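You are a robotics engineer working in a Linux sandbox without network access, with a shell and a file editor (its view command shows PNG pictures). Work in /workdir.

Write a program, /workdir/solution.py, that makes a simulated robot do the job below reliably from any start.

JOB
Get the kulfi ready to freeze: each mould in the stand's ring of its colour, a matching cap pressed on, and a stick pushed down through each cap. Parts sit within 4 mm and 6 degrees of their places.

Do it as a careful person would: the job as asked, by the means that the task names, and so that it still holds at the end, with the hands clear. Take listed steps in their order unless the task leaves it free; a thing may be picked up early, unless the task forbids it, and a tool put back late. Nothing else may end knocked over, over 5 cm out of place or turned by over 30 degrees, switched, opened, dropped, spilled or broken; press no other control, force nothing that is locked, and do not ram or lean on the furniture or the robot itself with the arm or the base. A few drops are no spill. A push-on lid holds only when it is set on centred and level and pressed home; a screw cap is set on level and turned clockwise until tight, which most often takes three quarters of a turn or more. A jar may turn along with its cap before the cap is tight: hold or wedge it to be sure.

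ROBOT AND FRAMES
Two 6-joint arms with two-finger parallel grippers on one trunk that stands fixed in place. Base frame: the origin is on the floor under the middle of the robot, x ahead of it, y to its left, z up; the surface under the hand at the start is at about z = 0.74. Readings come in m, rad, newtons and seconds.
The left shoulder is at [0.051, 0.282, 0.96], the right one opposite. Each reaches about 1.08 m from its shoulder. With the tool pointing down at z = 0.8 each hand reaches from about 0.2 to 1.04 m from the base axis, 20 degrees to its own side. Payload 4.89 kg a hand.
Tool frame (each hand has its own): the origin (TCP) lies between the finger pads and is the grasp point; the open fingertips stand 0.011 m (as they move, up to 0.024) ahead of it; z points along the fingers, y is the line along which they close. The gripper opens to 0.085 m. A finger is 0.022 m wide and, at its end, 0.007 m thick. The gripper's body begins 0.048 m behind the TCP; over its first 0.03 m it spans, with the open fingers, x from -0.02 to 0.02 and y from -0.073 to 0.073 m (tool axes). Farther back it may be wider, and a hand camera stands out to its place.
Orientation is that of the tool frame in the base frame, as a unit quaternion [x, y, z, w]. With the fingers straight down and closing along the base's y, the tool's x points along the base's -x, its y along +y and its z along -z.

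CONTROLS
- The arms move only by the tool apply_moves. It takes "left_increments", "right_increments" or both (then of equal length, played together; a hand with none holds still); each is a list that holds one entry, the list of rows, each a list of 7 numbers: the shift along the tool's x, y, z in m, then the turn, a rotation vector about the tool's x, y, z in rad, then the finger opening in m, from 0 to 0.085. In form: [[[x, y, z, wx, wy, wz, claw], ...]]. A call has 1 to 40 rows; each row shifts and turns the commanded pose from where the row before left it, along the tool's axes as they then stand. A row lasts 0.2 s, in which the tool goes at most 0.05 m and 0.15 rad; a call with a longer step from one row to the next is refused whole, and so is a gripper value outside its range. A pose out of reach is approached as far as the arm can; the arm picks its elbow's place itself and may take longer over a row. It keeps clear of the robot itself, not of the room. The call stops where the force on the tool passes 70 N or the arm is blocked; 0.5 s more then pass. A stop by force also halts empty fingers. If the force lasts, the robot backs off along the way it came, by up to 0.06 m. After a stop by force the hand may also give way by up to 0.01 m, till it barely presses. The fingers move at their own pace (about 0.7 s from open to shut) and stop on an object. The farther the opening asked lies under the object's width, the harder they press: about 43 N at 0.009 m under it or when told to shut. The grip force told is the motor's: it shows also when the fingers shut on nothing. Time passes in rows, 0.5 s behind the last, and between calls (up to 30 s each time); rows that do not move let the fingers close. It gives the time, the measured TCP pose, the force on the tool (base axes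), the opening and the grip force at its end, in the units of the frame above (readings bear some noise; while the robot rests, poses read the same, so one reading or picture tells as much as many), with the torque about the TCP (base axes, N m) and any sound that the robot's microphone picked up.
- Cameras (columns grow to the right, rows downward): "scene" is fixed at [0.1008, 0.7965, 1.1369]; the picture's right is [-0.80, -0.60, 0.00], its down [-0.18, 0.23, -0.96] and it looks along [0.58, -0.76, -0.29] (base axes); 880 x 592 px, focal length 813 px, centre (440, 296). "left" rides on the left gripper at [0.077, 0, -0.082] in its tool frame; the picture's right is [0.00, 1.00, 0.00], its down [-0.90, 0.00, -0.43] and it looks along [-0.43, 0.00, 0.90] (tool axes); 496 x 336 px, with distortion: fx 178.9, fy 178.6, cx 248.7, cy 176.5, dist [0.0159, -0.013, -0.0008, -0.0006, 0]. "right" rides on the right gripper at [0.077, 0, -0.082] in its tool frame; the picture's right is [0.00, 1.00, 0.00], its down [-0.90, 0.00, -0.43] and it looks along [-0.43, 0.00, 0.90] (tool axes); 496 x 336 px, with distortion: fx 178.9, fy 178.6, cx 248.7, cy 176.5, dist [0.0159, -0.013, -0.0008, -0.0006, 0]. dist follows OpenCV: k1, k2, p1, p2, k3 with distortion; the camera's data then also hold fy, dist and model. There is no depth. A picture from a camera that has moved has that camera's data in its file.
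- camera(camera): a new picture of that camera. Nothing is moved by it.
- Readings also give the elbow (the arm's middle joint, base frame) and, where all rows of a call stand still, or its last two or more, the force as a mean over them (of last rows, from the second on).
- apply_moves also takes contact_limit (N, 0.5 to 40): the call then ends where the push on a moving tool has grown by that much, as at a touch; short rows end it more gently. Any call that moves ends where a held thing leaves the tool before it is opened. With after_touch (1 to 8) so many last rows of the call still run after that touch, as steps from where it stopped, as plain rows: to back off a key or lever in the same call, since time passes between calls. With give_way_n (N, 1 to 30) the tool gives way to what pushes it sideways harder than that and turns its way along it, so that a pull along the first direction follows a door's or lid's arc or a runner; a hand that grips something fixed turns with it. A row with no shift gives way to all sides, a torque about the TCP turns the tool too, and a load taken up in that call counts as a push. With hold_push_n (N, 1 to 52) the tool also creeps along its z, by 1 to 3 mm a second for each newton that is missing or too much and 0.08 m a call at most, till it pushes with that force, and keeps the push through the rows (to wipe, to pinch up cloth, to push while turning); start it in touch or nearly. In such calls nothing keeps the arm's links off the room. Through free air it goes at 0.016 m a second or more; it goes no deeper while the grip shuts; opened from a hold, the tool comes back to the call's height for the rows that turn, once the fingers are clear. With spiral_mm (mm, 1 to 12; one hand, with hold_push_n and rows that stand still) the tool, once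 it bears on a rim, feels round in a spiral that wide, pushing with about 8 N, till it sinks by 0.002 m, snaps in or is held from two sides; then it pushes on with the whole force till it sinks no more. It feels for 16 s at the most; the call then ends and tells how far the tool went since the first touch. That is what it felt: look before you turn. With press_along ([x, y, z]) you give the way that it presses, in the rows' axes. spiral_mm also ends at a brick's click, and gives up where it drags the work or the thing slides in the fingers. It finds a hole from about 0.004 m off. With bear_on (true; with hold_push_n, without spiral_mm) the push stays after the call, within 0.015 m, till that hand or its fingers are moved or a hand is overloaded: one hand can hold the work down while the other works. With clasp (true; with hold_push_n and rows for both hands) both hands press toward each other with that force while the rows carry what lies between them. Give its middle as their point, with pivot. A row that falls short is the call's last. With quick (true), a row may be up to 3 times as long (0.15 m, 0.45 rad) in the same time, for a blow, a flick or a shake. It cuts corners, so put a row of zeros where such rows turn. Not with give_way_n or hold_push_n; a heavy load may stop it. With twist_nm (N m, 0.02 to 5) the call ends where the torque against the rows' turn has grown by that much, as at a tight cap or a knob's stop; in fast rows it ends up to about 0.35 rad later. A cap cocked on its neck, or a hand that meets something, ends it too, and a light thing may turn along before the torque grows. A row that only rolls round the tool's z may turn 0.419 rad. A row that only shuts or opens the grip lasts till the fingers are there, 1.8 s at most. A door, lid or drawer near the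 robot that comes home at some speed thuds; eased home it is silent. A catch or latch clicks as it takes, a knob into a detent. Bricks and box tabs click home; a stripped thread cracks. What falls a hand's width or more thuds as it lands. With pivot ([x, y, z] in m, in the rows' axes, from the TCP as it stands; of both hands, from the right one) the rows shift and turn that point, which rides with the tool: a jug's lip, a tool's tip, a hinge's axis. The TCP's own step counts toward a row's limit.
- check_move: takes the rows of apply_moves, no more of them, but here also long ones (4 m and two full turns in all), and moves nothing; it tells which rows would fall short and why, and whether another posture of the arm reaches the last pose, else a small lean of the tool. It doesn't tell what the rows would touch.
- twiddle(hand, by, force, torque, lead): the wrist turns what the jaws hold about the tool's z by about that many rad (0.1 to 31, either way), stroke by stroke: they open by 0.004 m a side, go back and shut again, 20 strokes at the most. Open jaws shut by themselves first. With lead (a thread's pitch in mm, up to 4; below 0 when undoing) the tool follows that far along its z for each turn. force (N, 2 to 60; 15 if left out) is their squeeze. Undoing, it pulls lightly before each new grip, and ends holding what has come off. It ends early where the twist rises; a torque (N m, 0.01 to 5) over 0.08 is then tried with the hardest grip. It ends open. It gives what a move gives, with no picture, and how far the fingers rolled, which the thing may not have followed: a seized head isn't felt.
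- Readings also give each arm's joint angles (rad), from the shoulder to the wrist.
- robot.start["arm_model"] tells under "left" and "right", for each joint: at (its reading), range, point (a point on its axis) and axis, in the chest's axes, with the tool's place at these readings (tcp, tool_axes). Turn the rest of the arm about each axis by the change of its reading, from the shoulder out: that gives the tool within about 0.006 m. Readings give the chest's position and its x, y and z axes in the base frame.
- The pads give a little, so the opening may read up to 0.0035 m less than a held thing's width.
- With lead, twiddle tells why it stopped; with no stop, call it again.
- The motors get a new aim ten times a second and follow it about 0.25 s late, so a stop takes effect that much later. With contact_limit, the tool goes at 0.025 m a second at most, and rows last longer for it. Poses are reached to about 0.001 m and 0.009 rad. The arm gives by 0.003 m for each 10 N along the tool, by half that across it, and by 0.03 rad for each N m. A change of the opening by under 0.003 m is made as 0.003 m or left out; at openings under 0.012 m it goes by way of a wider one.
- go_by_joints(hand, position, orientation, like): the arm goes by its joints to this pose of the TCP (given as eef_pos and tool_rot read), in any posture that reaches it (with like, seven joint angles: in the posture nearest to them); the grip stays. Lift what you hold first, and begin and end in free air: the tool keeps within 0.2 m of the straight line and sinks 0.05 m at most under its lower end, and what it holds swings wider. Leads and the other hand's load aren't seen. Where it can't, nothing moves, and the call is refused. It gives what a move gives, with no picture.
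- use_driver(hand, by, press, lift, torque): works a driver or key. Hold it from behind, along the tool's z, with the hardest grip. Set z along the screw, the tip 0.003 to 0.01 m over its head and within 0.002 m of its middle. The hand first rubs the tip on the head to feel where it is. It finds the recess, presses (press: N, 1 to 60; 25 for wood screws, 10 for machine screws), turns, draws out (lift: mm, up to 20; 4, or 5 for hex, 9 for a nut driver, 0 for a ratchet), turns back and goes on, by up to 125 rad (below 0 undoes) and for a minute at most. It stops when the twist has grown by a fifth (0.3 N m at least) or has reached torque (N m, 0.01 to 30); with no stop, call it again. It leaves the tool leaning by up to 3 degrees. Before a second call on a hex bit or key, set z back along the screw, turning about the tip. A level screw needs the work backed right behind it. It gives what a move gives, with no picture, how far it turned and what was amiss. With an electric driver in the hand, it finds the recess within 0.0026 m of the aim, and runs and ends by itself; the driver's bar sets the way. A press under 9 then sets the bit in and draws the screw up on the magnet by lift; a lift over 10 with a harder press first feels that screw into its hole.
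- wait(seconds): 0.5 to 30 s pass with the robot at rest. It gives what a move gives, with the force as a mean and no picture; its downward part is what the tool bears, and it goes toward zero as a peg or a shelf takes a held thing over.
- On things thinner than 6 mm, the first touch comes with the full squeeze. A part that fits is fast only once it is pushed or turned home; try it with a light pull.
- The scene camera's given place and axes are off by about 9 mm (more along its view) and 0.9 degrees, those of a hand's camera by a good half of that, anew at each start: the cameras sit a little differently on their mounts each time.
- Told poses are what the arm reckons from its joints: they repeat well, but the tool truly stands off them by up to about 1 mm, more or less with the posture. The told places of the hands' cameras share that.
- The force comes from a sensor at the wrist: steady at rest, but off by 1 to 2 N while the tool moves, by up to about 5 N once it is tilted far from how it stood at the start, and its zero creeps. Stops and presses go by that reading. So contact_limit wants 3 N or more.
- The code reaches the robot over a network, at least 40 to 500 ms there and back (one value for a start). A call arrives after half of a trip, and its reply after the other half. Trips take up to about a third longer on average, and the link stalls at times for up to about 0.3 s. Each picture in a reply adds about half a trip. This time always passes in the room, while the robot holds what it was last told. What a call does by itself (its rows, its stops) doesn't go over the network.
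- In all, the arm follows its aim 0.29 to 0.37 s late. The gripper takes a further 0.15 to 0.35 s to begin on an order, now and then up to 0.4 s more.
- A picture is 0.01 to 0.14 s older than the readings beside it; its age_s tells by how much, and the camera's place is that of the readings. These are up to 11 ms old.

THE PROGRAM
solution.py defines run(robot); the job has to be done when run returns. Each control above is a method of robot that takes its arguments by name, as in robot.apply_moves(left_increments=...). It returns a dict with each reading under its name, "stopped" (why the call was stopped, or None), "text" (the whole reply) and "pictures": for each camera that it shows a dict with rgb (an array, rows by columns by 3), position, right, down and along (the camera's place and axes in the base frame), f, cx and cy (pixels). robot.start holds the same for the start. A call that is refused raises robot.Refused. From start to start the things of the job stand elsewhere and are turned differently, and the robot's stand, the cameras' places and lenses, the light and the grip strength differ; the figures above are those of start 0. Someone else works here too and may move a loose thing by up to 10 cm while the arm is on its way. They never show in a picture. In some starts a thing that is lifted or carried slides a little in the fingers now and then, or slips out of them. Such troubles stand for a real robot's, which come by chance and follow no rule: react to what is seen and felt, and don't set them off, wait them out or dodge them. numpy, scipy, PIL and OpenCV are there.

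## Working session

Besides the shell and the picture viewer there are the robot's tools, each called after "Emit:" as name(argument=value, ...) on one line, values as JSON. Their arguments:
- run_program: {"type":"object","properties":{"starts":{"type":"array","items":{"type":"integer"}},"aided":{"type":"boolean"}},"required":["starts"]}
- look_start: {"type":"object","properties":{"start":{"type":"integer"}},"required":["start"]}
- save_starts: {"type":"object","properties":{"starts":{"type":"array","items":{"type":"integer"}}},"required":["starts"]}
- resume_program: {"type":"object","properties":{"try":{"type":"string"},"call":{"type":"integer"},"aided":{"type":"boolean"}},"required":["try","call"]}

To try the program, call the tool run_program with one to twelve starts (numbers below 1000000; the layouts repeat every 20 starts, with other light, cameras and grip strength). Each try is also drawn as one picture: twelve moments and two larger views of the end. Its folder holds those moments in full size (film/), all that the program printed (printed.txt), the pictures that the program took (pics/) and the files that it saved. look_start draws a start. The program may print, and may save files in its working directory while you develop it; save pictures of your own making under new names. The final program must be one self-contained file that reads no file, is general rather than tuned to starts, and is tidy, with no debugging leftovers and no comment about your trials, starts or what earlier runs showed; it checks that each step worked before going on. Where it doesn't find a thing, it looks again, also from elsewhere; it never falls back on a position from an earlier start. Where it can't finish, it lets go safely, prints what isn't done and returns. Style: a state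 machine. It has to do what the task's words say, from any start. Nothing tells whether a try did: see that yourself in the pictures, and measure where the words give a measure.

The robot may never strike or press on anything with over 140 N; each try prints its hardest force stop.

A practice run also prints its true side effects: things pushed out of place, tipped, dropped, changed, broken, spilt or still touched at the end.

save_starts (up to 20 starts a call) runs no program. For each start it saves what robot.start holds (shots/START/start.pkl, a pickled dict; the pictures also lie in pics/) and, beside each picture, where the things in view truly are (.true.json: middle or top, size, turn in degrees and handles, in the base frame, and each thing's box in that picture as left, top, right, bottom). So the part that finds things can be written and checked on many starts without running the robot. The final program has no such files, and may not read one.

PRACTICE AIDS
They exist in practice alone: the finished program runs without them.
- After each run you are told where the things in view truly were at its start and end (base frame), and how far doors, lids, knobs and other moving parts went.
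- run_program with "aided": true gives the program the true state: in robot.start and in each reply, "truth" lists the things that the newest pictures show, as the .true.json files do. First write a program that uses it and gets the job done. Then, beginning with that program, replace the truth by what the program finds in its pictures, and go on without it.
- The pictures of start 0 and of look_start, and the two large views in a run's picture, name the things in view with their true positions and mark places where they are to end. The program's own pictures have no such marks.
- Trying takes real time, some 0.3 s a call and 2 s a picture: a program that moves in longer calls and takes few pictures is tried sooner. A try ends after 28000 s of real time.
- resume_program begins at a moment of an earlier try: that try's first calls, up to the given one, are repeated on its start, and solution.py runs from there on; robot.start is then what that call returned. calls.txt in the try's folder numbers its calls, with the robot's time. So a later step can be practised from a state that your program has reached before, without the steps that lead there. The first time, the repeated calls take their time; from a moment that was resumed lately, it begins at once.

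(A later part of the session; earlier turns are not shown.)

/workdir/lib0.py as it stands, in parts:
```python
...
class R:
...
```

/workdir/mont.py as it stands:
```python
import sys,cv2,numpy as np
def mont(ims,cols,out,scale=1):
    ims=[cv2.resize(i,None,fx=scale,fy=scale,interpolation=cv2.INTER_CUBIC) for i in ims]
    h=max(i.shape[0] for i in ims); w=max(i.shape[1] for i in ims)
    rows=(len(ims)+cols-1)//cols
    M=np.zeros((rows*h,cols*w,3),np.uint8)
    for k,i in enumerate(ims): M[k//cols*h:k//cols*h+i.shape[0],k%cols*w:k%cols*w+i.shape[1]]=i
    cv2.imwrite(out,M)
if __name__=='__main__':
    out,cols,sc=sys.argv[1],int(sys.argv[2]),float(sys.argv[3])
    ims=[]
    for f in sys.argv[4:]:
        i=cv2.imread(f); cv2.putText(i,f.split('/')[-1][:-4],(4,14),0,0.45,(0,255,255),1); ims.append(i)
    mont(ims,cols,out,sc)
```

View /tmp/m.png

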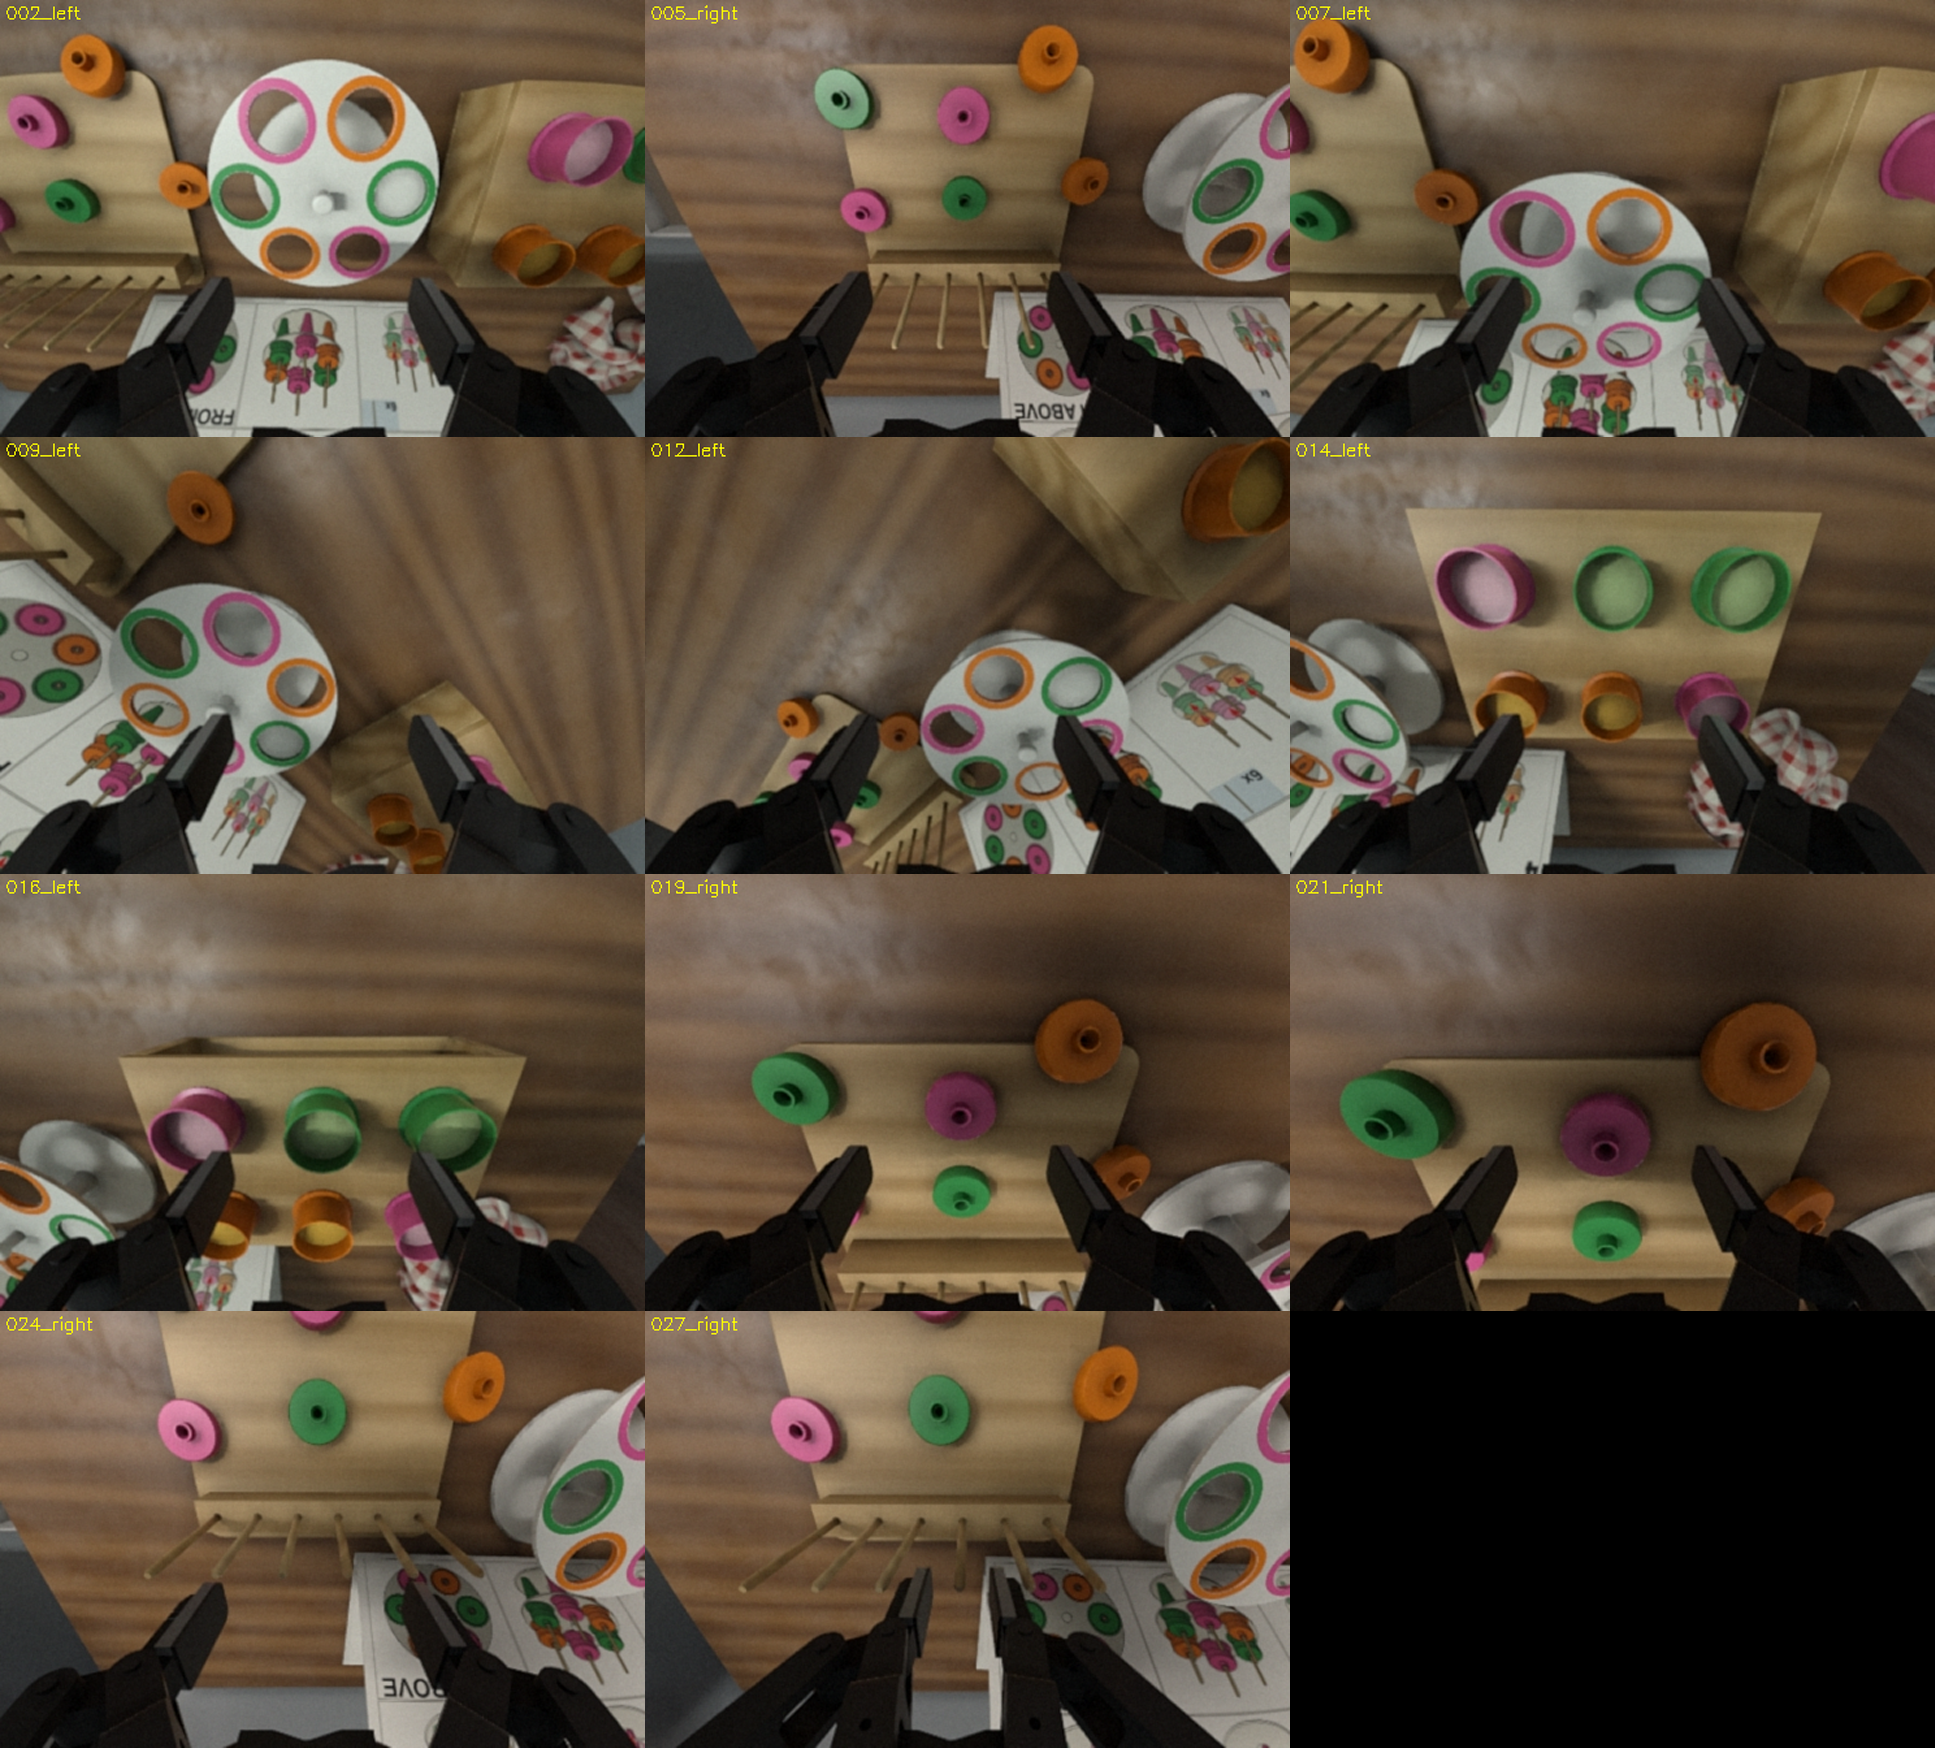

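View /workdir/runs/003_start0/film.png

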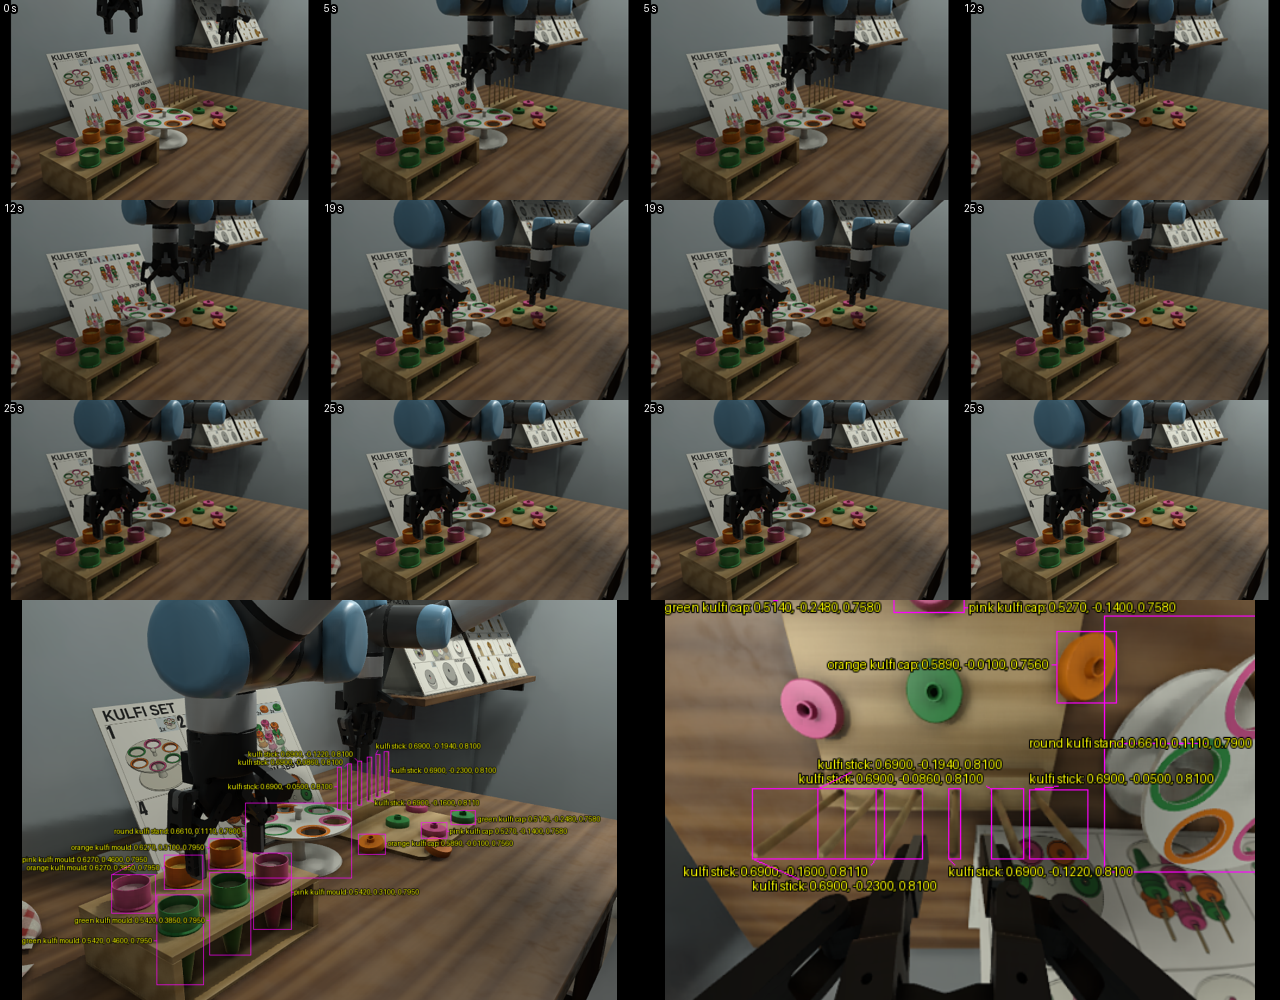

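```bash
cd /workdir && cat runs/003_start0/pics/027_right.json; echo; python3 -c "
import pickle,cv2,numpy as np
L=pickle.load(open('runs/003_start0/log.pkl','rb'))
for e in L:
    print(e['cam'],[(t['name'],t['centre']) for t in e['state']['truth'] if 'stand' in t['name'] or 'cap' in t['name']])
print(L[0]['state']['truth'][0], L[0]['state']['taken'])
a=L[8]['pic']['rgb'][90:260,180:430]; b=L[0]['pic']['rgb'][40:230,140:390]
c=pickle.load(open('shots/19/start.pkl','rb'))['pictures']['scene']['rgb'][110:460,10:420]
from mont import mont
mont([cv2.resize(x[...,::-1],None,fx=s,fy=s,interpolation=cv2.INTER_CUBIC) for x,s in((a,3.6),(b,3.6),(c,2.2))],2,'/tmp/m.png')
"
```

```text
{"position": [0.6123, -0.122, 0.9702], "right": [-0.0003, 1.0, -0.0015], "down": [0.8996, 0.0009, 0.4366], "along": [0.4366, -0.0012, -0.8996], "f": 178.9, "cx": 248.7, "cy": 176.5, "fy": 178.6, "dist": [0.0159, -0.013, -0.0008, -0.0006, 0], "model": "radial", "age_s": 0.026}
left [('round kulfi stand', [0.58, 0.134, 0.79]), ('green kulfi cap', [0.514, -0.248, 0.758]), ('orange kulfi cap', [0.589, -0.01, 0.756]), ('pink kulfi cap', [0.527, -0.14, 0.758])]
right [('round kulfi stand', [0.58, 0.134, 0.79]), ('green kulfi cap', [0.514, -0.248, 0.758]), ('orange kulfi cap', [0.589, -0.01, 0.756]), ('pink kulfi cap', [0.527, -0.14, 0.758])]
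left [('round kulfi stand', [0.651, 0.114, 0.79]), ('green kulfi cap', [0.514, -0.248, 0.758]), ('orange kulfi cap', [0.589, -0.01, 0.756]), ('pink kulfi cap', [0.527, -0.14, 0.758])]
left [('round kulfi stand', [0.661, 0.111, 0.79]), ('green kulfi cap', [0.514, -0.248, 0.758]), ('orange kulfi cap', [0.589, -0.01, 0.756]), ('pink kulfi cap', [0.527, -0.14, 0.758])]
left [('round kulfi stand', [0.661, 0.111, 0.79]), ('green kulfi cap', [0.514, -0.248, 0.758]), ('orange kulfi cap', [0.589, -0.01, 0.756]), ('pink kulfi cap', [0.527, -0.14, 0.758])]
left [('round kulfi stand', [0.661, 0.111, 0.79]), ('green kulfi cap', [0.514, -0.248, 0.758]), ('orange kulfi cap', [0.589, -0.01, 0.756]), ('pink kulfi cap', [0.527, -0.14, 0.758])]
left [('round kulfi stand', [0.661, 0.111, 0.79]), ('green kulfi cap', [0.514, -0.248, 0.758]), ('orange kulfi cap', [0.589, -0.01, 0.756]), ('pink kulfi cap', [0.527, -0.14, 0.758])]
right [('round kulfi stand', [0.661, 0.111, 0.79]), ('green kulfi cap', [0.514, -0.248, 0.758]), ('orange kulfi cap', [0.589, -0.01, 0.756]), ('pink kulfi cap', [0.527, -0.14, 0.758])]
right [('round kulfi stand', [0.661, 0.111, 0.79]), ('green kulfi cap', [0.514, -0.248, 0.758]), ('orange kulfi cap', [0.589, -0.01, 0.756]), ('pink kulfi cap', [0.527, -0.14, 0.758])]
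right [('round kulfi stand', [0.661, 0.111, 0.79]), ('green kulfi cap', [0.514, -0.248, 0.758]), ('orange kulfi cap', [0.589, -0.01, 0.756]), ('pink kulfi cap', [0.527, -0.14, 0.758])]
right [('round kulfi stand', [0.661, 0.111, 0.79]), ('green kulfi cap', [0.514, -0.248, 0.758]), ('orange kulfi cap', [0.589, -0.01, 0.756]), ('pink kulfi cap', [0.527, -0.14, 0.758])]
scene [('round kulfi stand', [0.661, 0.111, 0.79]), ('green kulfi cap', [0.514, -0.248, 0.758]), ('orange kulfi cap', [0.589, -0.01, 0.756]), ('pink kulfi cap', [0.527, -0.14, 0.758])]
{'name': 'round kulfi stand', 'centre': [0.58, 0.134, 0.79], 'size': [0.182, 0.18, 0.1], 'yaw': -89.0, 'tilt': 0, 'foot_top_z': [0.74, 0.84]} 
```

View /tmp/m.png

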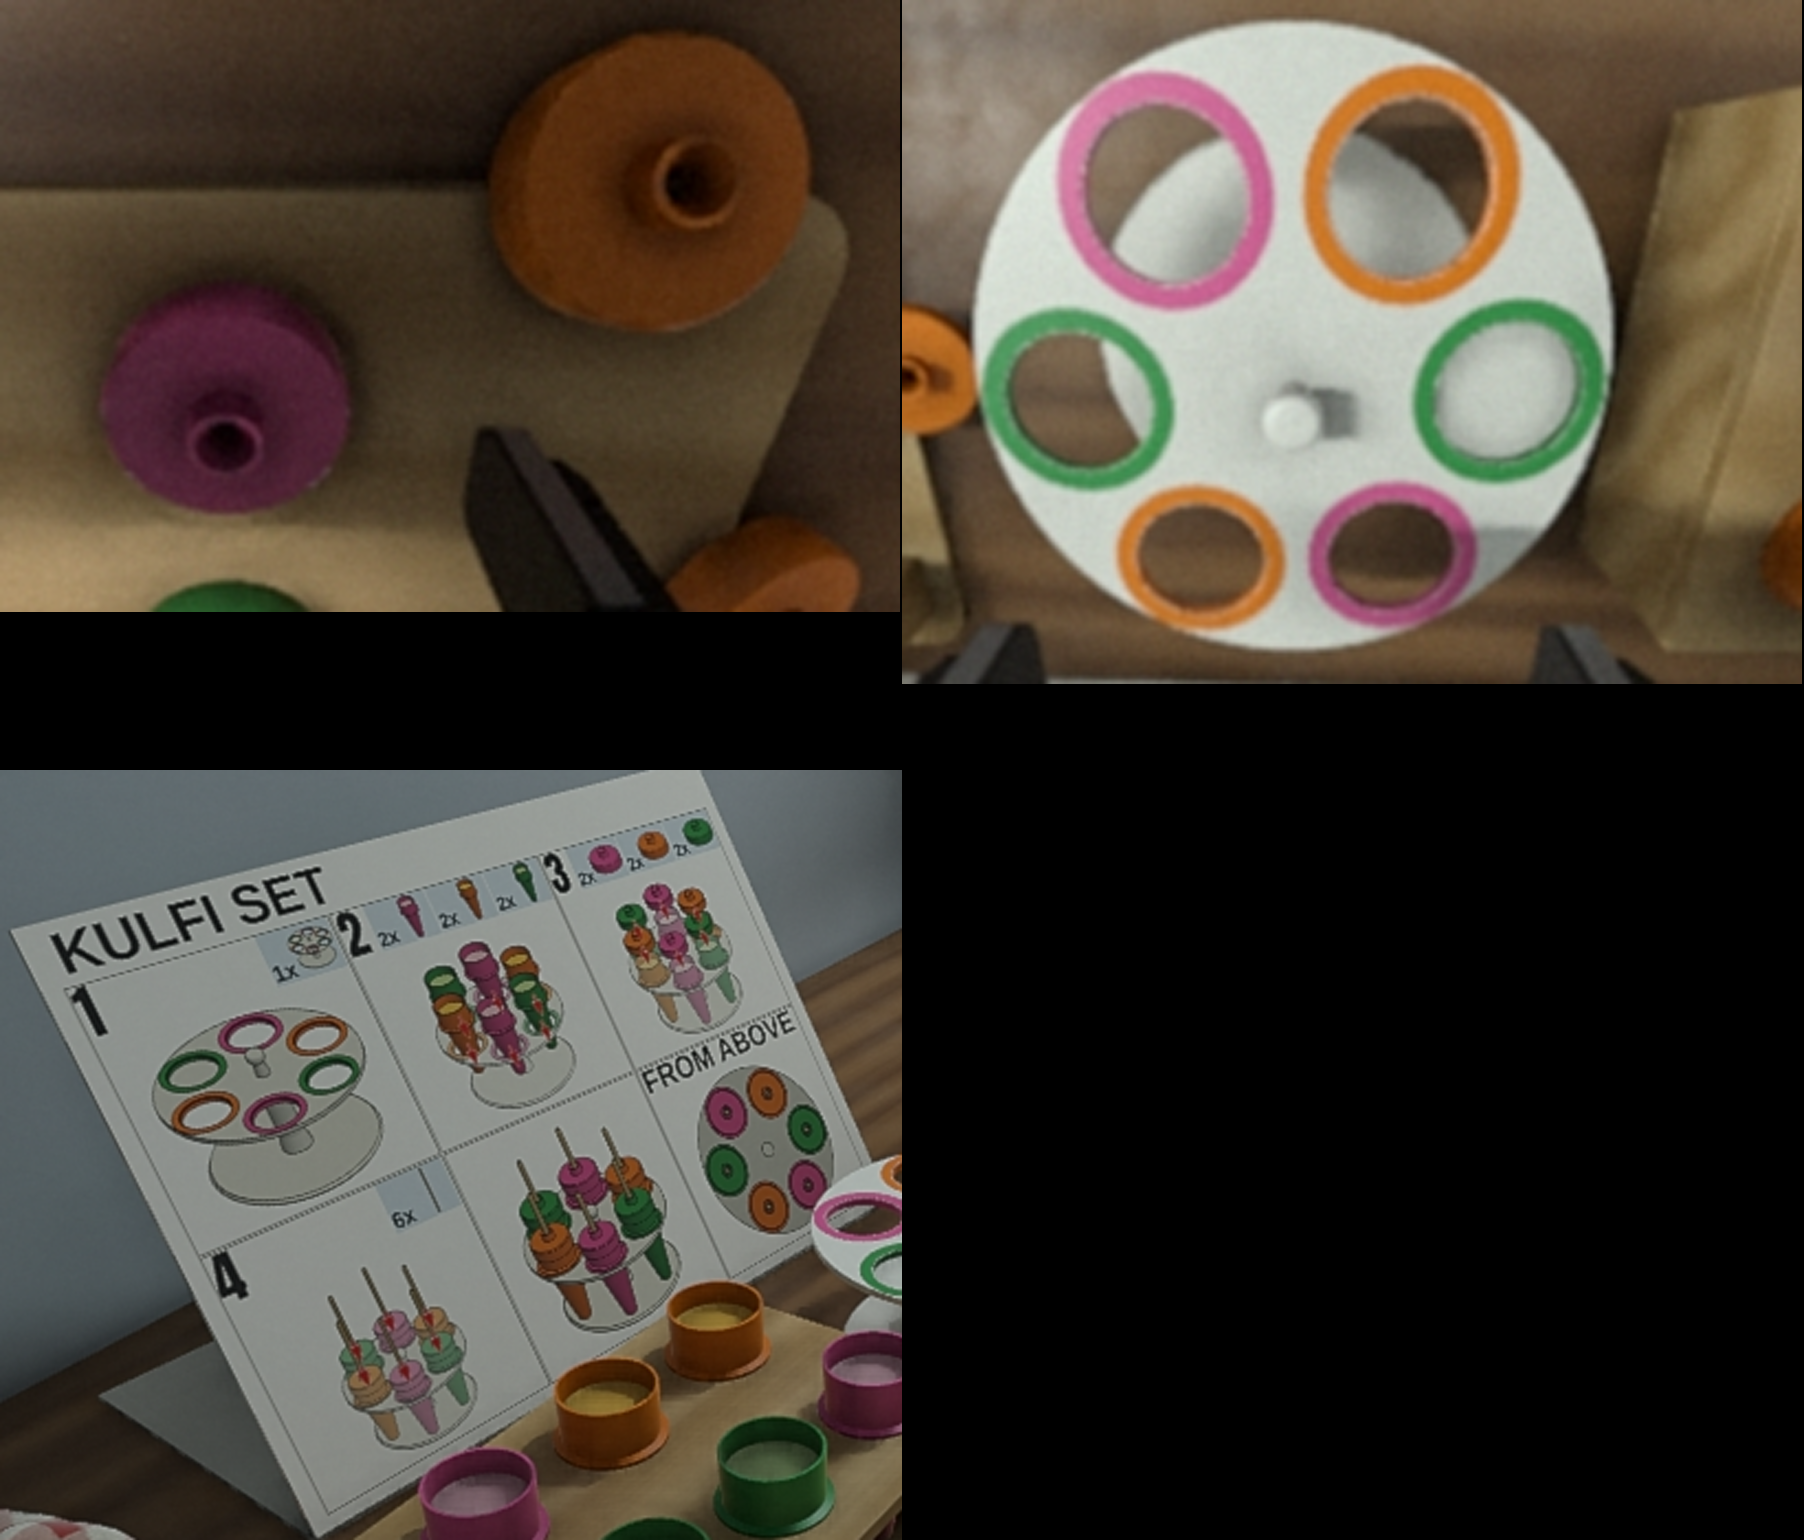

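```bash
cd /workdir && python3 -c "
import pickle,numpy as np
from scipy.spatial.transform import Rotation as Rot
np.set_printoptions(precision=4,suppress=True,linewidth=200)
for s in range(20):
    d=pickle.load(open(f'shots/{s}/start.pkl','rb'))
    for h in('left','right'):
        p=d['pictures'][h]; R=Rot.from_quat(d[h+'_tool_rot']); 
        print(s,h,d[h+'_eef_pos'],R.inv().apply(p['position']-d[h+'_eef_pos']),R.inv().apply(p['along']),p['f'],p['fy'],p['cx'],p['cy'],p['dist'][:2],p['rgb'].shape)
    p=d['pictures']['scene'];print('    scene',p['position'],p['f'],p['rgb'].shape,d['chest position'])
"
python3 - <<'E'
import pickle,sys
sys.path.insert(0,'/workdir')
from mont import mont
ims=[pickle.load(open(f'/workdir/shots/{s}/start.pkl','rb'))['pictures']['left' if s%2 else 'right']['rgb'][...,::-1].copy() for s in range(20)]
mont(ims,4,'/tmp/m.png',0.95)
E
```

```text
0 left [0.6449, 0.2452, 1.0889] [ 0.0769  0.0003 -0.081 ] [-0.4284  0.0006  0.9036] 178.9 178.6 248.7 176.5 [ 0.0159 -0.013 ] (336, 496, 3)
0 right [0.6313, -0.4197, 1.011] [ 0.0766 -0.0003 -0.0816] [-0.4282  0.001   0.9037] 178.9 178.6 248.7 176.5 [ 0.0159 -0.013 ] (336, 496, 3)
    scene [0.1008 0.7965 1.1369] 813.3 (592, 880, 3) [-0.0, -0.0001, 0.9601]
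1 left [0.5769, 0.3451, 1.0698] [ 0.077   0.0002 -0.0811] [-0.4304  0.0003  0.9027] 178.9 178.6 248.7 176.5 [ 0.0159 -0.013 ] (336, 496, 3)
1 right [0.5965, -0.269, 1.0625] [ 0.0768 -0.0006 -0.0813] [-0.4299  0.0008  0.9029] 178.9 178.6 248.7 176.5 [ 0.0159 -0.013 ] (336, 496, 3)
    scene [-0.1603  1.0692  1.3987] 813.3 (592, 880, 3) [0.0002, 0.0, 0.9599]
2 left [0.5314, 0.2737, 1.0678] [ 0.077   0.     -0.0811] [-0.4309 -0.0011  0.9024] 178.9 178.6 248.7 176.5 [ 0.0159 -0.013 ] (336, 496, 3)
2 right [0.591, -0.1623, 1.1157] [ 0.077  -0.0001 -0.0815] [-0.4306 -0.001   0.9025] 178.9 178.6 248.7 176.5 [ 0.0159 -0.013 ] (336, 496, 3)
    scene [0.345  0.9953 1.2157] 801.8 (592, 880, 3) [0.0001, 0.0001, 0.9599]
3 left [0.5084, 0.236, 1.1035] [ 0.0771  0.0002 -0.081 ] [-0.4315 -0.0021  0.9021] 178.9 178.6 248.7 176.5 [ 0.0159 -0.013 ] (336, 496, 3)
3 right [0.6156, -0.2899, 1.1067] [ 0.077   0.0004 -0.0814] [-0.4305 -0.0021  0.9026] 178.9 178.6 248.7 176.5 [ 0.0159 -0.013 ] (336, 496, 3)
    scene [ 0.1289 -0.5884  1.2799] 737.7 (592, 880, 3) [0.0, -0.0001, 0.9598]
4 left [0.556, 0.268, 1.0418] [ 0.0766  0.0004 -0.0808] [-0.4287 -0.0018  0.9035] 178.9 178.6 248.7 176.5 [ 0.0159 -0.013 ] (336, 496, 3)
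4 right [0.6055, -0.2824, 1.0213] [ 0.0774  0.0003 -0.0812] [-0.428  -0.0023  0.9038] 178.9 178.6 248.7 176.5 [ 0.0159 -0.013 ] (336, 496, 3)
    scene [ 0.1048 -0.5535  1.2129] 697.0 (592, 880, 3) [-0.0002, -0.0001, 0.9601]
5 left [0.5937, 0.2509, 1.082] [ 0.0769 -0.0002 -0.0812] [-0.4316 -0.0006  0.902 ] 178.9 178.6 248.7 176.5 [ 0.0159 -0.013 ] (336, 496, 3)
5 right [0.5265, -0.3063, 1.0319] [ 0.077   0.0003 -0.0816] [-0.4316 -0.0005  0.902 ] 178.9 178.6 248.7 176.5 [ 0.0159 -0.013 ] (336, 496, 3)
    scene [0.3137 1.1791 1.3823] 813.3 (592, 880, 3) [-0.0001, -0.0, 0.9601]
6 left [0.5803, 0.1703, 1.0712] [ 0.077  -0.0001 -0.0808] [-0.4307 -0.0005  0.9025] 178.9 178.6 248.7 176.5 [ 0.0159 -0.013 ] (336, 496, 3)
6 right [0.5974, -0.3722, 1.026] [ 0.0773  0.0002 -0.0813] [-0.4308  0.0008  0.9025] 178.9 178.6 248.7 176.5 [ 0.0159 -0.013 ] (336, 496, 3)
    scene [-0.0446  0.6614  1.2274] 813.3 (592, 880, 3) [-0.0, -0.0, 0.96]
7 left [0.5963, 0.3454, 1.0085] [ 0.0767  0.0003 -0.0809] [-0.4306 -0.0003  0.9025] 178.9 178.6 248.7 176.5 [ 0.0159 -0.013 ] (336, 496, 3)
7 right [0.5258, -0.1938, 1.1128] [ 0.0773 -0.0001 -0.0813] [-0.4311 -0.0003  0.9023] 178.9 178.6 248.7 176.5 [ 0.0159 -0.013 ] (336, 496, 3)
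    scene [ 0.0659 -0.8084  1.4307] 813.3 (592, 880, 3) [0.0001, -0.0, 0.9601]
8 left [0.5204, 0.2088, 1.0552] [ 0.0772  0.0001 -0.0808] [-0.4306 -0.0008  0.9025] 178.9 178.6 248.7 176.5 [ 0.0159 -0.013 ] (336, 496, 3)
8 right [0.5575, -0.2212, 1.0137] [ 0.0797  0.0002 -0.0799] [-0.4307 -0.0008  0.9025] 178.9 178.6 248.7 176.5 [ 0.0159 -0.013 ] (336, 496, 3)
    scene [0.1498 1.2114 1.3992] 813.3 (592, 880, 3) [-0.0, 0.0002, 0.9599]
9 left [0.5158, 0.2185, 1.0966] [ 0.077   0.0001 -0.0807] [-0.4321  0.0011  0.9018] 178.9 178.6 248.7 176.5 [ 0.0159 -0.013 ] (336, 496, 3)
9 right [0.538, -0.1577, 1.0653] [ 0.0763  0.0003 -0.0818] [-0.431   0.0019  0.9024] 178.9 178.6 248.7 176.5 [ 0.0159 -0.013 ] (336, 496, 3)
    scene [ 0.176  -0.5644  1.2048] 740.2 (592, 880, 3) [0.0, 0.0001, 0.96]
10 left [0.5489, 0.1135, 1.0544] [ 0.077  -0.0001 -0.0811] [-0.43   -0.0007  0.9028] 178.9 178.6 248.7 176.5 [ 0.0159 -0.013 ] (336, 496, 3)
10 right [0.6579, -0.2803, 1.055] [ 0.0749 -0.0003 -0.0766] [-0.4313 -0.0001  0.9022] 178.9 178.6 248.7 176.5 [ 0.0159 -0.013 ] (336, 496, 3)
    scene [-0.0467  0.7024  1.185 ] 813.3 (592, 880, 3) [0.0001, 0.0, 0.9599]
11 left [0.6064, 0.3197, 1.0167] [ 0.0771  0.0003 -0.081 ] [-0.4312 -0.0012  0.9023] 178.9 178.6 248.7 176.5 [ 0.0159 -0.013 ] (336, 496, 3)
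11 right [0.5453, -0.1314, 1.0622] [ 0.0771 -0.0004 -0.0816] [-0.4297 -0.0005  0.903 ] 178.9 178.6 248.7 176.5 [ 0.0159 -0.013 ] (336, 496, 3)
    scene [ 0.0534 -0.7402  1.2298] 813.3 (592, 880, 3) [-0.0, -0.0001, 0.9598]
12 left [0.6378, 0.3207, 1.1095] [ 0.0767  0.     -0.0807] [-0.432  -0.002   0.9019] 178.9 178.6 248.7 176.5 [ 0.0159 -0.013 ] (336, 496, 3)
12 right [0.6044, -0.2519, 1.0948] [ 0.0773 -0.0001 -0.0815] [-0.4313 -0.0009  0.9022] 178.9 178.6 248.7 176.5 [ 0.0159 -0.013 ] (336, 496, 3)
    scene [0.278  0.8283 1.265 ] 743.3 (592, 880, 3) [0.0, -0.0, 0.96]
13 left [0.6901, 0.2342, 1.029] [ 0.0768 -0.0001 -0.0812] [-0.4296 -0.0013  0.9031] 178.9 178.6 248.7 176.5 [ 0.0159 -0.013 ] (336, 496, 3)
13 right [0.5252, -0.1953, 1.0842] [ 0.0765  0.0002 -0.0814] [-0.4305 -0.0017  0.9026] 178.9 178.6 248.7 176.5 [ 0.0159 -0.013 ] (336, 496, 3)
    scene [ 0.0633 -0.4971  1.2445] 805.5 (592, 880, 3) [0.0002, -0.0, 0.96]
14 left [0.5977, 0.2306, 1.0312] [ 0.0768 -0.0001 -0.0809] [-0.4307  0.0008  0.9025] 178.9 178.6 248.7 176.5 [ 0.0159 -0.013 ] (336, 496, 3)
14 right [0.6496, -0.2563, 1.0384] [ 0.0767 -0.0006 -0.0811] [-0.4308  0.0008  0.9024] 178.9 178.6 248.7 176.5 [ 0.0159 -0.013 ] (336, 496, 3)
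    scene [ 0.1462 -0.5059  1.2634] 743.6 (592, 880, 3) [-0.0, -0.0, 0.9602]
15 left [0.5118, 0.2282, 1.0772] [ 0.0767  0.0003 -0.0807] [-0.4311  0.0011  0.9023] 178.9 178.6 248.7 176.5 [ 0.0159 -0.013 ] (336, 496, 3)
15 right [0.5624, -0.2032, 1.1027] [ 0.077  -0.0006 -0.0816] [-0.4306  0.0011  0.9026] 178.9 178.6 248.7 176.5 [ 0.0159 -0.013 ] (336, 496, 3)
    scene [ 0.0612 -0.4853  1.1945] 755.0 (592, 880, 3) [-0.0001, -0.0, 0.9599]
16 left [0.5421, 0.1424, 1.0719] [ 0.0768 -0.0001 -0.0809] [-0.4303  0.      0.9027] 178.9 178.6 248.7 176.5 [ 0.0159 -0.013 ] (336, 496, 3)
16 right [0.642, -0.3992, 1.1065] [ 0.0764  0.0004 -0.0797] [-0.4295  0.001   0.903 ] 178.9 178.6 248.7 176.5 [ 0.0159 -0.013 ] (336, 496, 3)
    scene [ 0.1201 -0.5989  1.2275] 813.3 (592, 880, 3) [0.0002, -0.0001, 0.9599]
17 left [0.6173, 0.3843, 1.048] [ 0.0768  0.0001 -0.0808] [-0.4305 -0.002   0.9026] 178.9 178.6 248.7 176.5 [ 0.0159 -0.013 ] (336, 496, 3)
17 right [0.53, -0.1822, 1.0762] [ 0.0767 -0.0003 -0.0812] [-0.4312 -0.002   0.9022] 178.9 178.6 248.7 176.5 [ 0.0159 -0.013 ] (336, 496, 3)
    scene [ 0.005  -0.8295  1.1176] 813.3 (592, 880, 3) [0.0002, 0.0, 0.9601]
18 left [0.5004, 0.2526, 1.1116] [ 0.0768  0.0002 -0.0812] [-0.4301 -0.0009  0.9028] 178.9 178.6 248.7 176.5 [ 0.0159 -0.013 ] (336, 496, 3)
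18 right [0.6667, -0.2521, 1.0475] [ 0.0769 -0.0003 -0.0816] [-0.4304 -0.0005  0.9026] 178.9 178.6 248.7 176.5 [ 0.0159 -0.013 ] (336, 496, 3)
    scene [ 0.2181 -0.6213  1.1141] 750.5 (592, 880, 3) [-0.0001, 0.0001, 0.9602]
19 left [0.5905, 0.2635, 1.0895] [ 0.0767  0.     -0.0811] [-0.4305  0.0008  0.9026] 178.9 178.6 248.7 176.5 [ 0.0159 -0.013 ] (336, 496, 3)
19 right [0.651, -0.3214, 1.0318] [ 0.0771 -0.0004 -0.0814] [-0.43    0.0011  0.9028] 178.9 178.6 248.7 176.5 [ 0.0159 -0.013 ] (336, 496, 3)
    scene [0.3191 0.8678 1.2404] 736.6 (592, 880, 3) [0.0001, -0.0, 0.9598]
```

View /tmp/m.png

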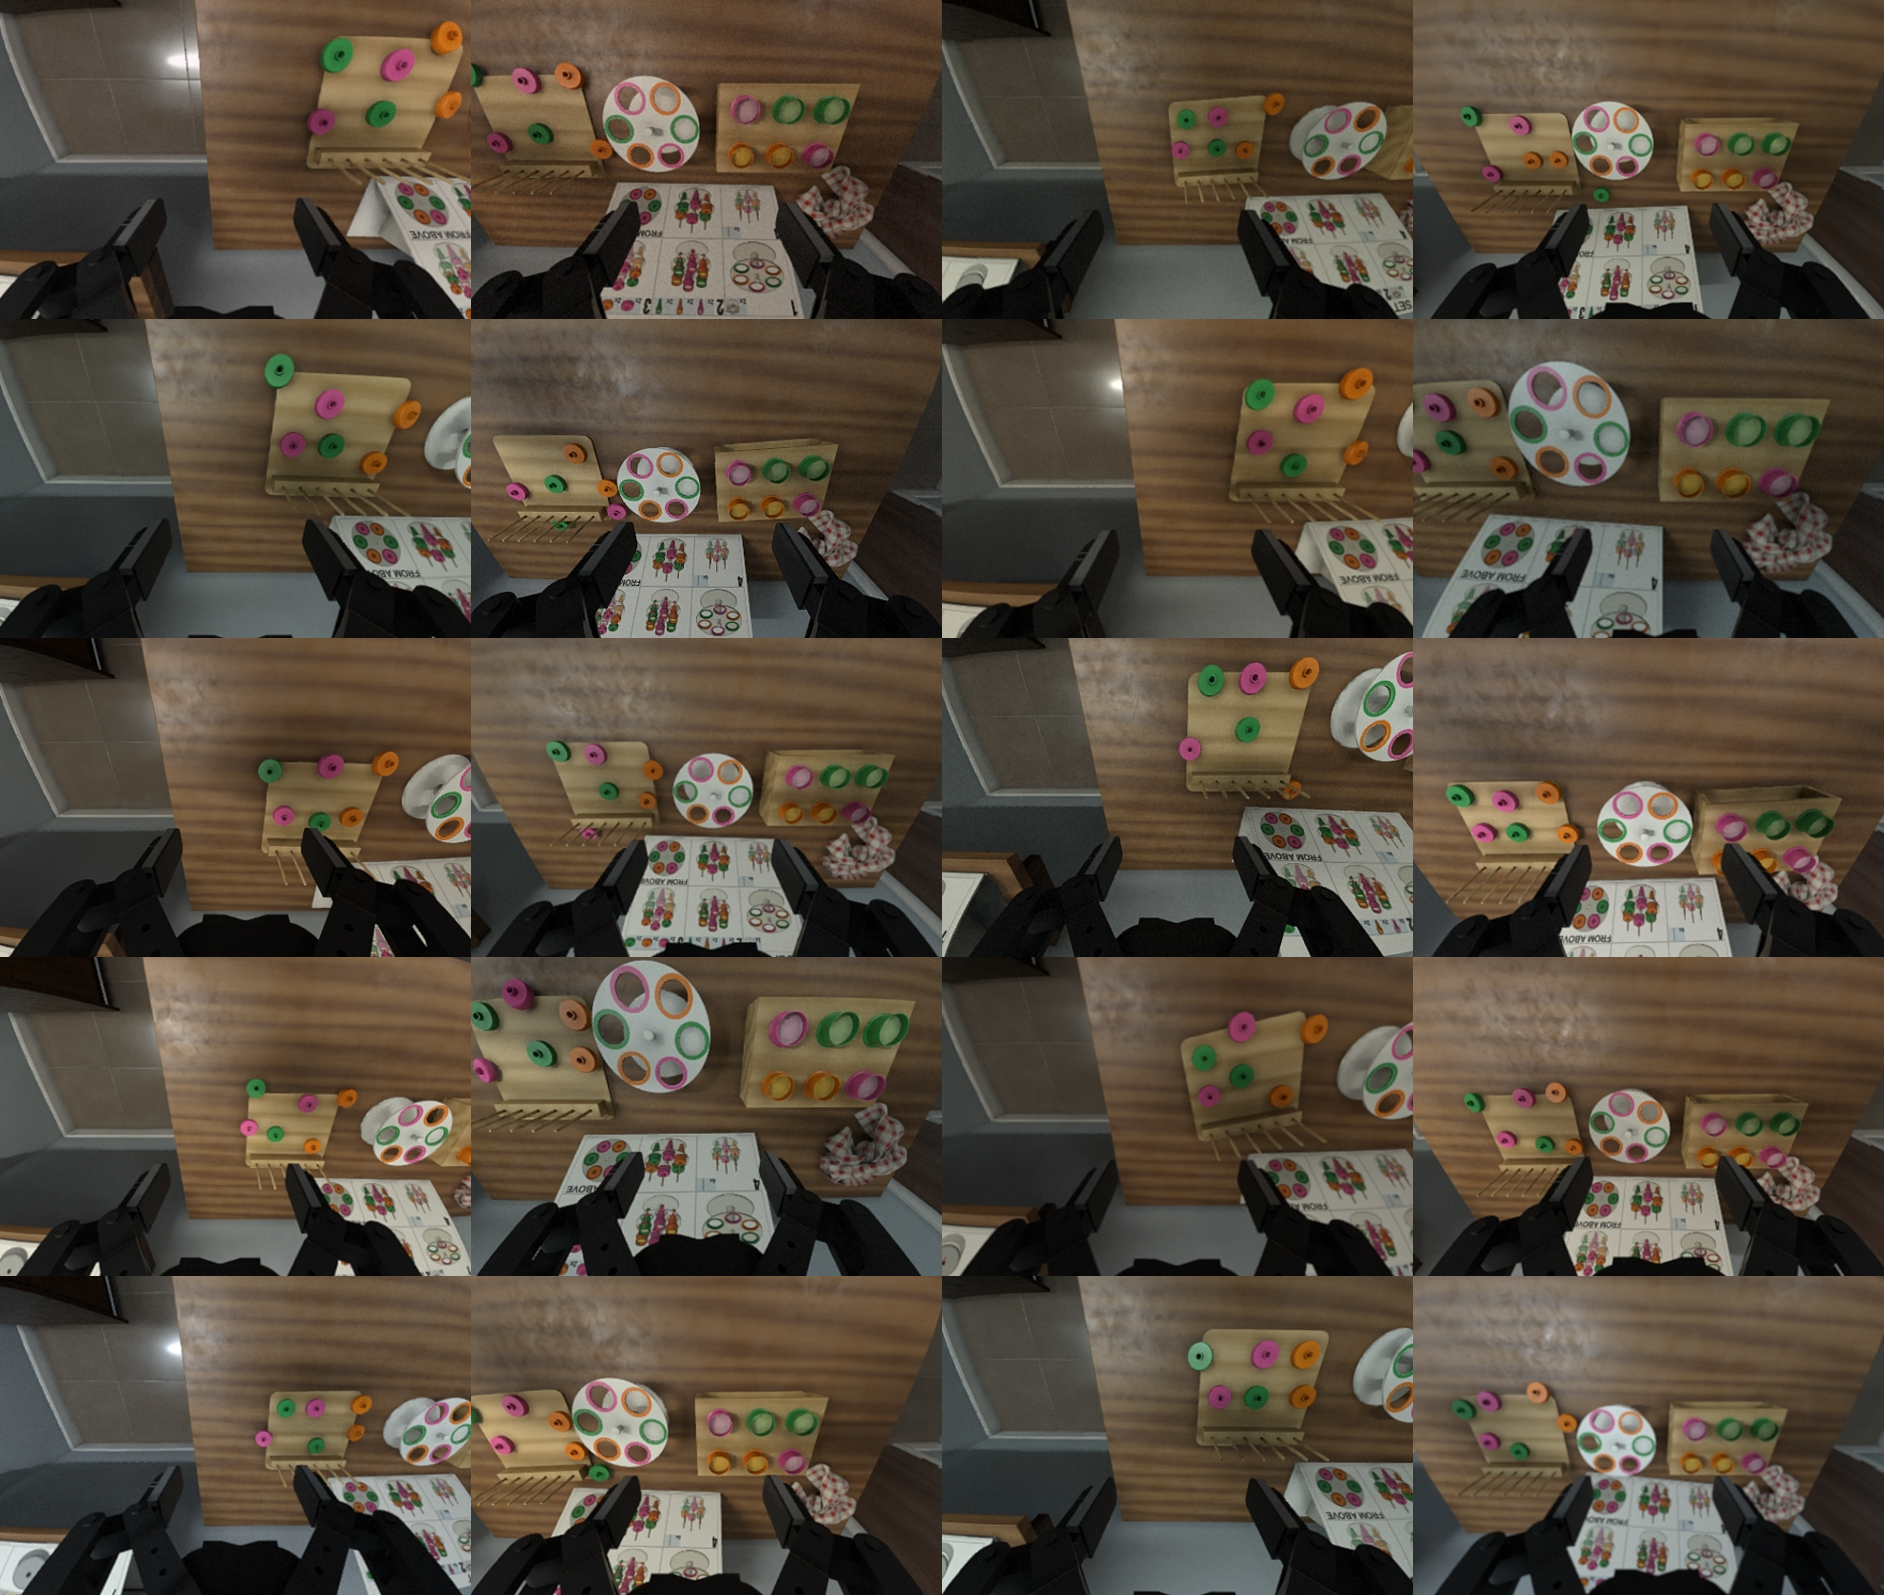

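```bash
cd /workdir && cat > vis0.py <<'E'
import numpy as np, cv2
from scipy.spatial.transform import Rotation as Rot
from scipy.optimize import least_squares
from scipy.ndimage import map_coordinates
class View:
    def __init__(s,pic,fix=np.zeros(6)):
        s.pic=pic; s.rgb=np.asarray(pic['rgb'],np.float32)
        s.p0=np.array(pic['position'],float)
        s.R0=Rot.from_matrix(np.array([pic['right'],pic['down'],pic['along']],float).T).as_matrix()
        s.f=np.array([pic['f'],pic.get('fy',pic['f'])]); s.c=np.array([pic['cx'],pic['cy']]); s.dist=np.array(pic.get('dist',np.zeros(5)),float)
        s.set(fix)
    def set(s,fix):
        s.p=s.p0+s.R0@fix[:3]; s.R=s.R0@Rot.from_rotvec(fix[3:6]).as_matrix(); return s
    def project(s,P):
        q=(np.asarray(P)-s.p)@s.R
        z=np.maximum(q[...,2],1e-3); x=q[...,0]/z; y=q[...,1]/z
        k1,k2,p1,p2,k3=s.dist; r=np.minimum(x*x+y*y,3.5); g=1+r*(k1+r*(k2+r*k3))
        return np.stack([x*g+2*p1*x*y+p2*(r+2*x*x),y*g+p1*(r+2*y*y)+2*p2*x*y],-1)*s.f+s.c
    def ray(s,px):
        px=np.asarray(px,float); K=np.array([[s.f[0],0,s.c[0]],[0,s.f[1],s.c[1]],[0,0,1]])
        u=cv2.undistortPoints(px.reshape(-1,1,2),K,s.dist).reshape(px.shape)
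        return np.concatenate([u,np.ones(u.shape[:-1]+(1,))],-1)@s.R.T
    def onplane(s,px,z):
        d=s.ray(px); return s.p+d*((z-s.p[2])/d[...,2:3])
    def sample(s,px):
        return np.stack([map_coordinates(s.rgb[...,k],[px[...,1],px[...,0]],order=1,mode='nearest') for k in range(3)],-1)
    def topdown(s,z,x0,x1,y0,y1,res):
        X,Y=np.meshgrid(np.arange(x0,x1,res),np.arange(y0,y1,res),indexing='ij')
        px=s.project(np.stack([X,Y,np.full_like(X,z)],-1)).astype(np.float32)
        return cv2.remap(s.rgb,px[...,0],px[...,1],cv2.INTER_CUBIC).clip(0,255)
def circle(c,r,n=48):
    a=np.arange(n)*2*np.pi/n
    return np.asarray(c)+r*np.stack([np.cos(a),np.sin(a),0*a],-1)
def edges(v,px,nrm,reach):
    t=np.arange(-reach,reach+.01,0.25)
    P=px[:,None]+t[None,:,None]*nrm[:,None]
    g=np.linalg.norm(v.sample(P+0.7*nrm[:,None])-v.sample(P-0.7*nrm[:,None]),axis=-1)
    from scipy.ndimage import gaussian_filter1d
    g=gaussian_filter1d(g,2,axis=1,mode='nearest')
    k=g.argmax(1); ok=(k>0)&(k<len(t)-1); k=k.clip(1,len(t)-2); i=np.arange(len(k))
    a,b,c=g[i,k-1],g[i,k],g[i,k+1]
    d=t[k]+0.25*0.5*(a-c)/np.minimum(a-2*b+c,-1e-6)
    return px+d[:,None]*nrm,ok&(b>10),b
def normals(px):
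    t=np.roll(px,-1,-2)-np.roll(px,1,-2); n=np.stack([t[...,1],-t[...,0]],-1)
    return n/np.linalg.norm(n,axis=-1,keepdims=True)
E
cat > g1.py <<'E'
import pickle
from vis0 import *
np.set_printoptions(precision=4,suppress=True,linewidth=200)
L=pickle.load(open('runs/003_start0/log.pkl','rb'))
v=View(L[0]['pic'])
# rough ring centres in px
rc=np.array([[213,92],[282,90],[309,148],[276,194],[223,195],[189,150]],float)
print(v.onplane(rc,0.815))
def model(g,pose):
    x,y,z,yaw=pose; Rr,ro,rp,ri=g
    C=[circle([x+Rr*np.cos(yaw+k*np.pi/3),y+Rr*np.sin(yaw+k*np.pi/3),z],ro) for k in range(6)]
    C+=[circle([x+Rr*np.cos(yaw+k*np.pi/3),y+Rr*np.sin(yaw+k*np.pi/3),z],ri) for k in range(6)]
    return np.array(C+[circle([x,y,z],rp)])
def cen(p):
    v.set(np.r_[p[:6]]); a=np.radians(1+np.array([210,150,90,30,-30,-90]))
    return (v.project(np.stack([0.58+.062*np.cos(a),0.134+.062*np.sin(a),0*a+.815],-1))-rc).ravel()
f=least_squares(cen,np.zeros(6)).x; print(f)
p=np.r_[f,0.062,0.026,0.020]
def mod(p):
    v.set(p[:6]); return v.project(model([p[6],p[7],0.09,p[8]],[0.58,0.134,0.815,np.radians(31)]))
for reach in (4,3,2,1.5):
    px=mod(p); n=normals(px).reshape(-1,2); px=px.reshape(-1,2)
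    e,ok,b=edges(v,px,n,reach)
    r=least_squares(lambda q:((mod(q).reshape(-1,2)-e)*n).sum(1)[ok],p,loss='cauchy',f_scale=0.3,x_scale=0.001); p=r.x
    print(p,ok.mean(),np.median(abs(r.fun)))
im=cv2.resize(v.rgb[...,::-1].astype(np.uint8),None,fx=5,fy=5,interpolation=cv2.INTER_CUBIC)
for q in mod(p).reshape(-1,2): cv2.circle(im,tuple(np.round((q+.5)*5-.5).astype(int)),1,(255,0,0),-1)
cv2.imwrite('/tmp/m.png',im[200:1150,750:1750])
E
python3 g1.py
```

```text
[[0.5231 0.1008 0.815 ]
 [0.5214 0.1653 0.815 ]
 [0.5771 0.1986 0.815 ]
 [0.6342 0.1671 0.815 ]
 [0.6356 0.1031 0.815 ]
 [0.5793 0.0702 0.815 ]]
[ 0.0021  0.0037  0.0087  0.0174 -0.0116 -0.002 ]
[ 0.0009 -0.0009  0.0065  0.0013 -0.0029  0.0008  0.0618  0.0271  0.0204] 0.9198717948717948 0.1904660915284529
[ 0.001  -0.0009  0.0064  0.0013 -0.0032  0.001   0.0618  0.0271  0.0204] 0.9775641025641025 0.17666596443575422
[ 0.0011 -0.001   0.0064  0.0012 -0.0036  0.0008  0.0618  0.0271  0.0204] 0.9246794871794872 0.15247832974706835
[ 0.0011 -0.0011  0.0064  0.0006 -0.0036  0.0007  0.0618  0.0271  0.0204] 0.8653846153846154 0.13789485357688275
```

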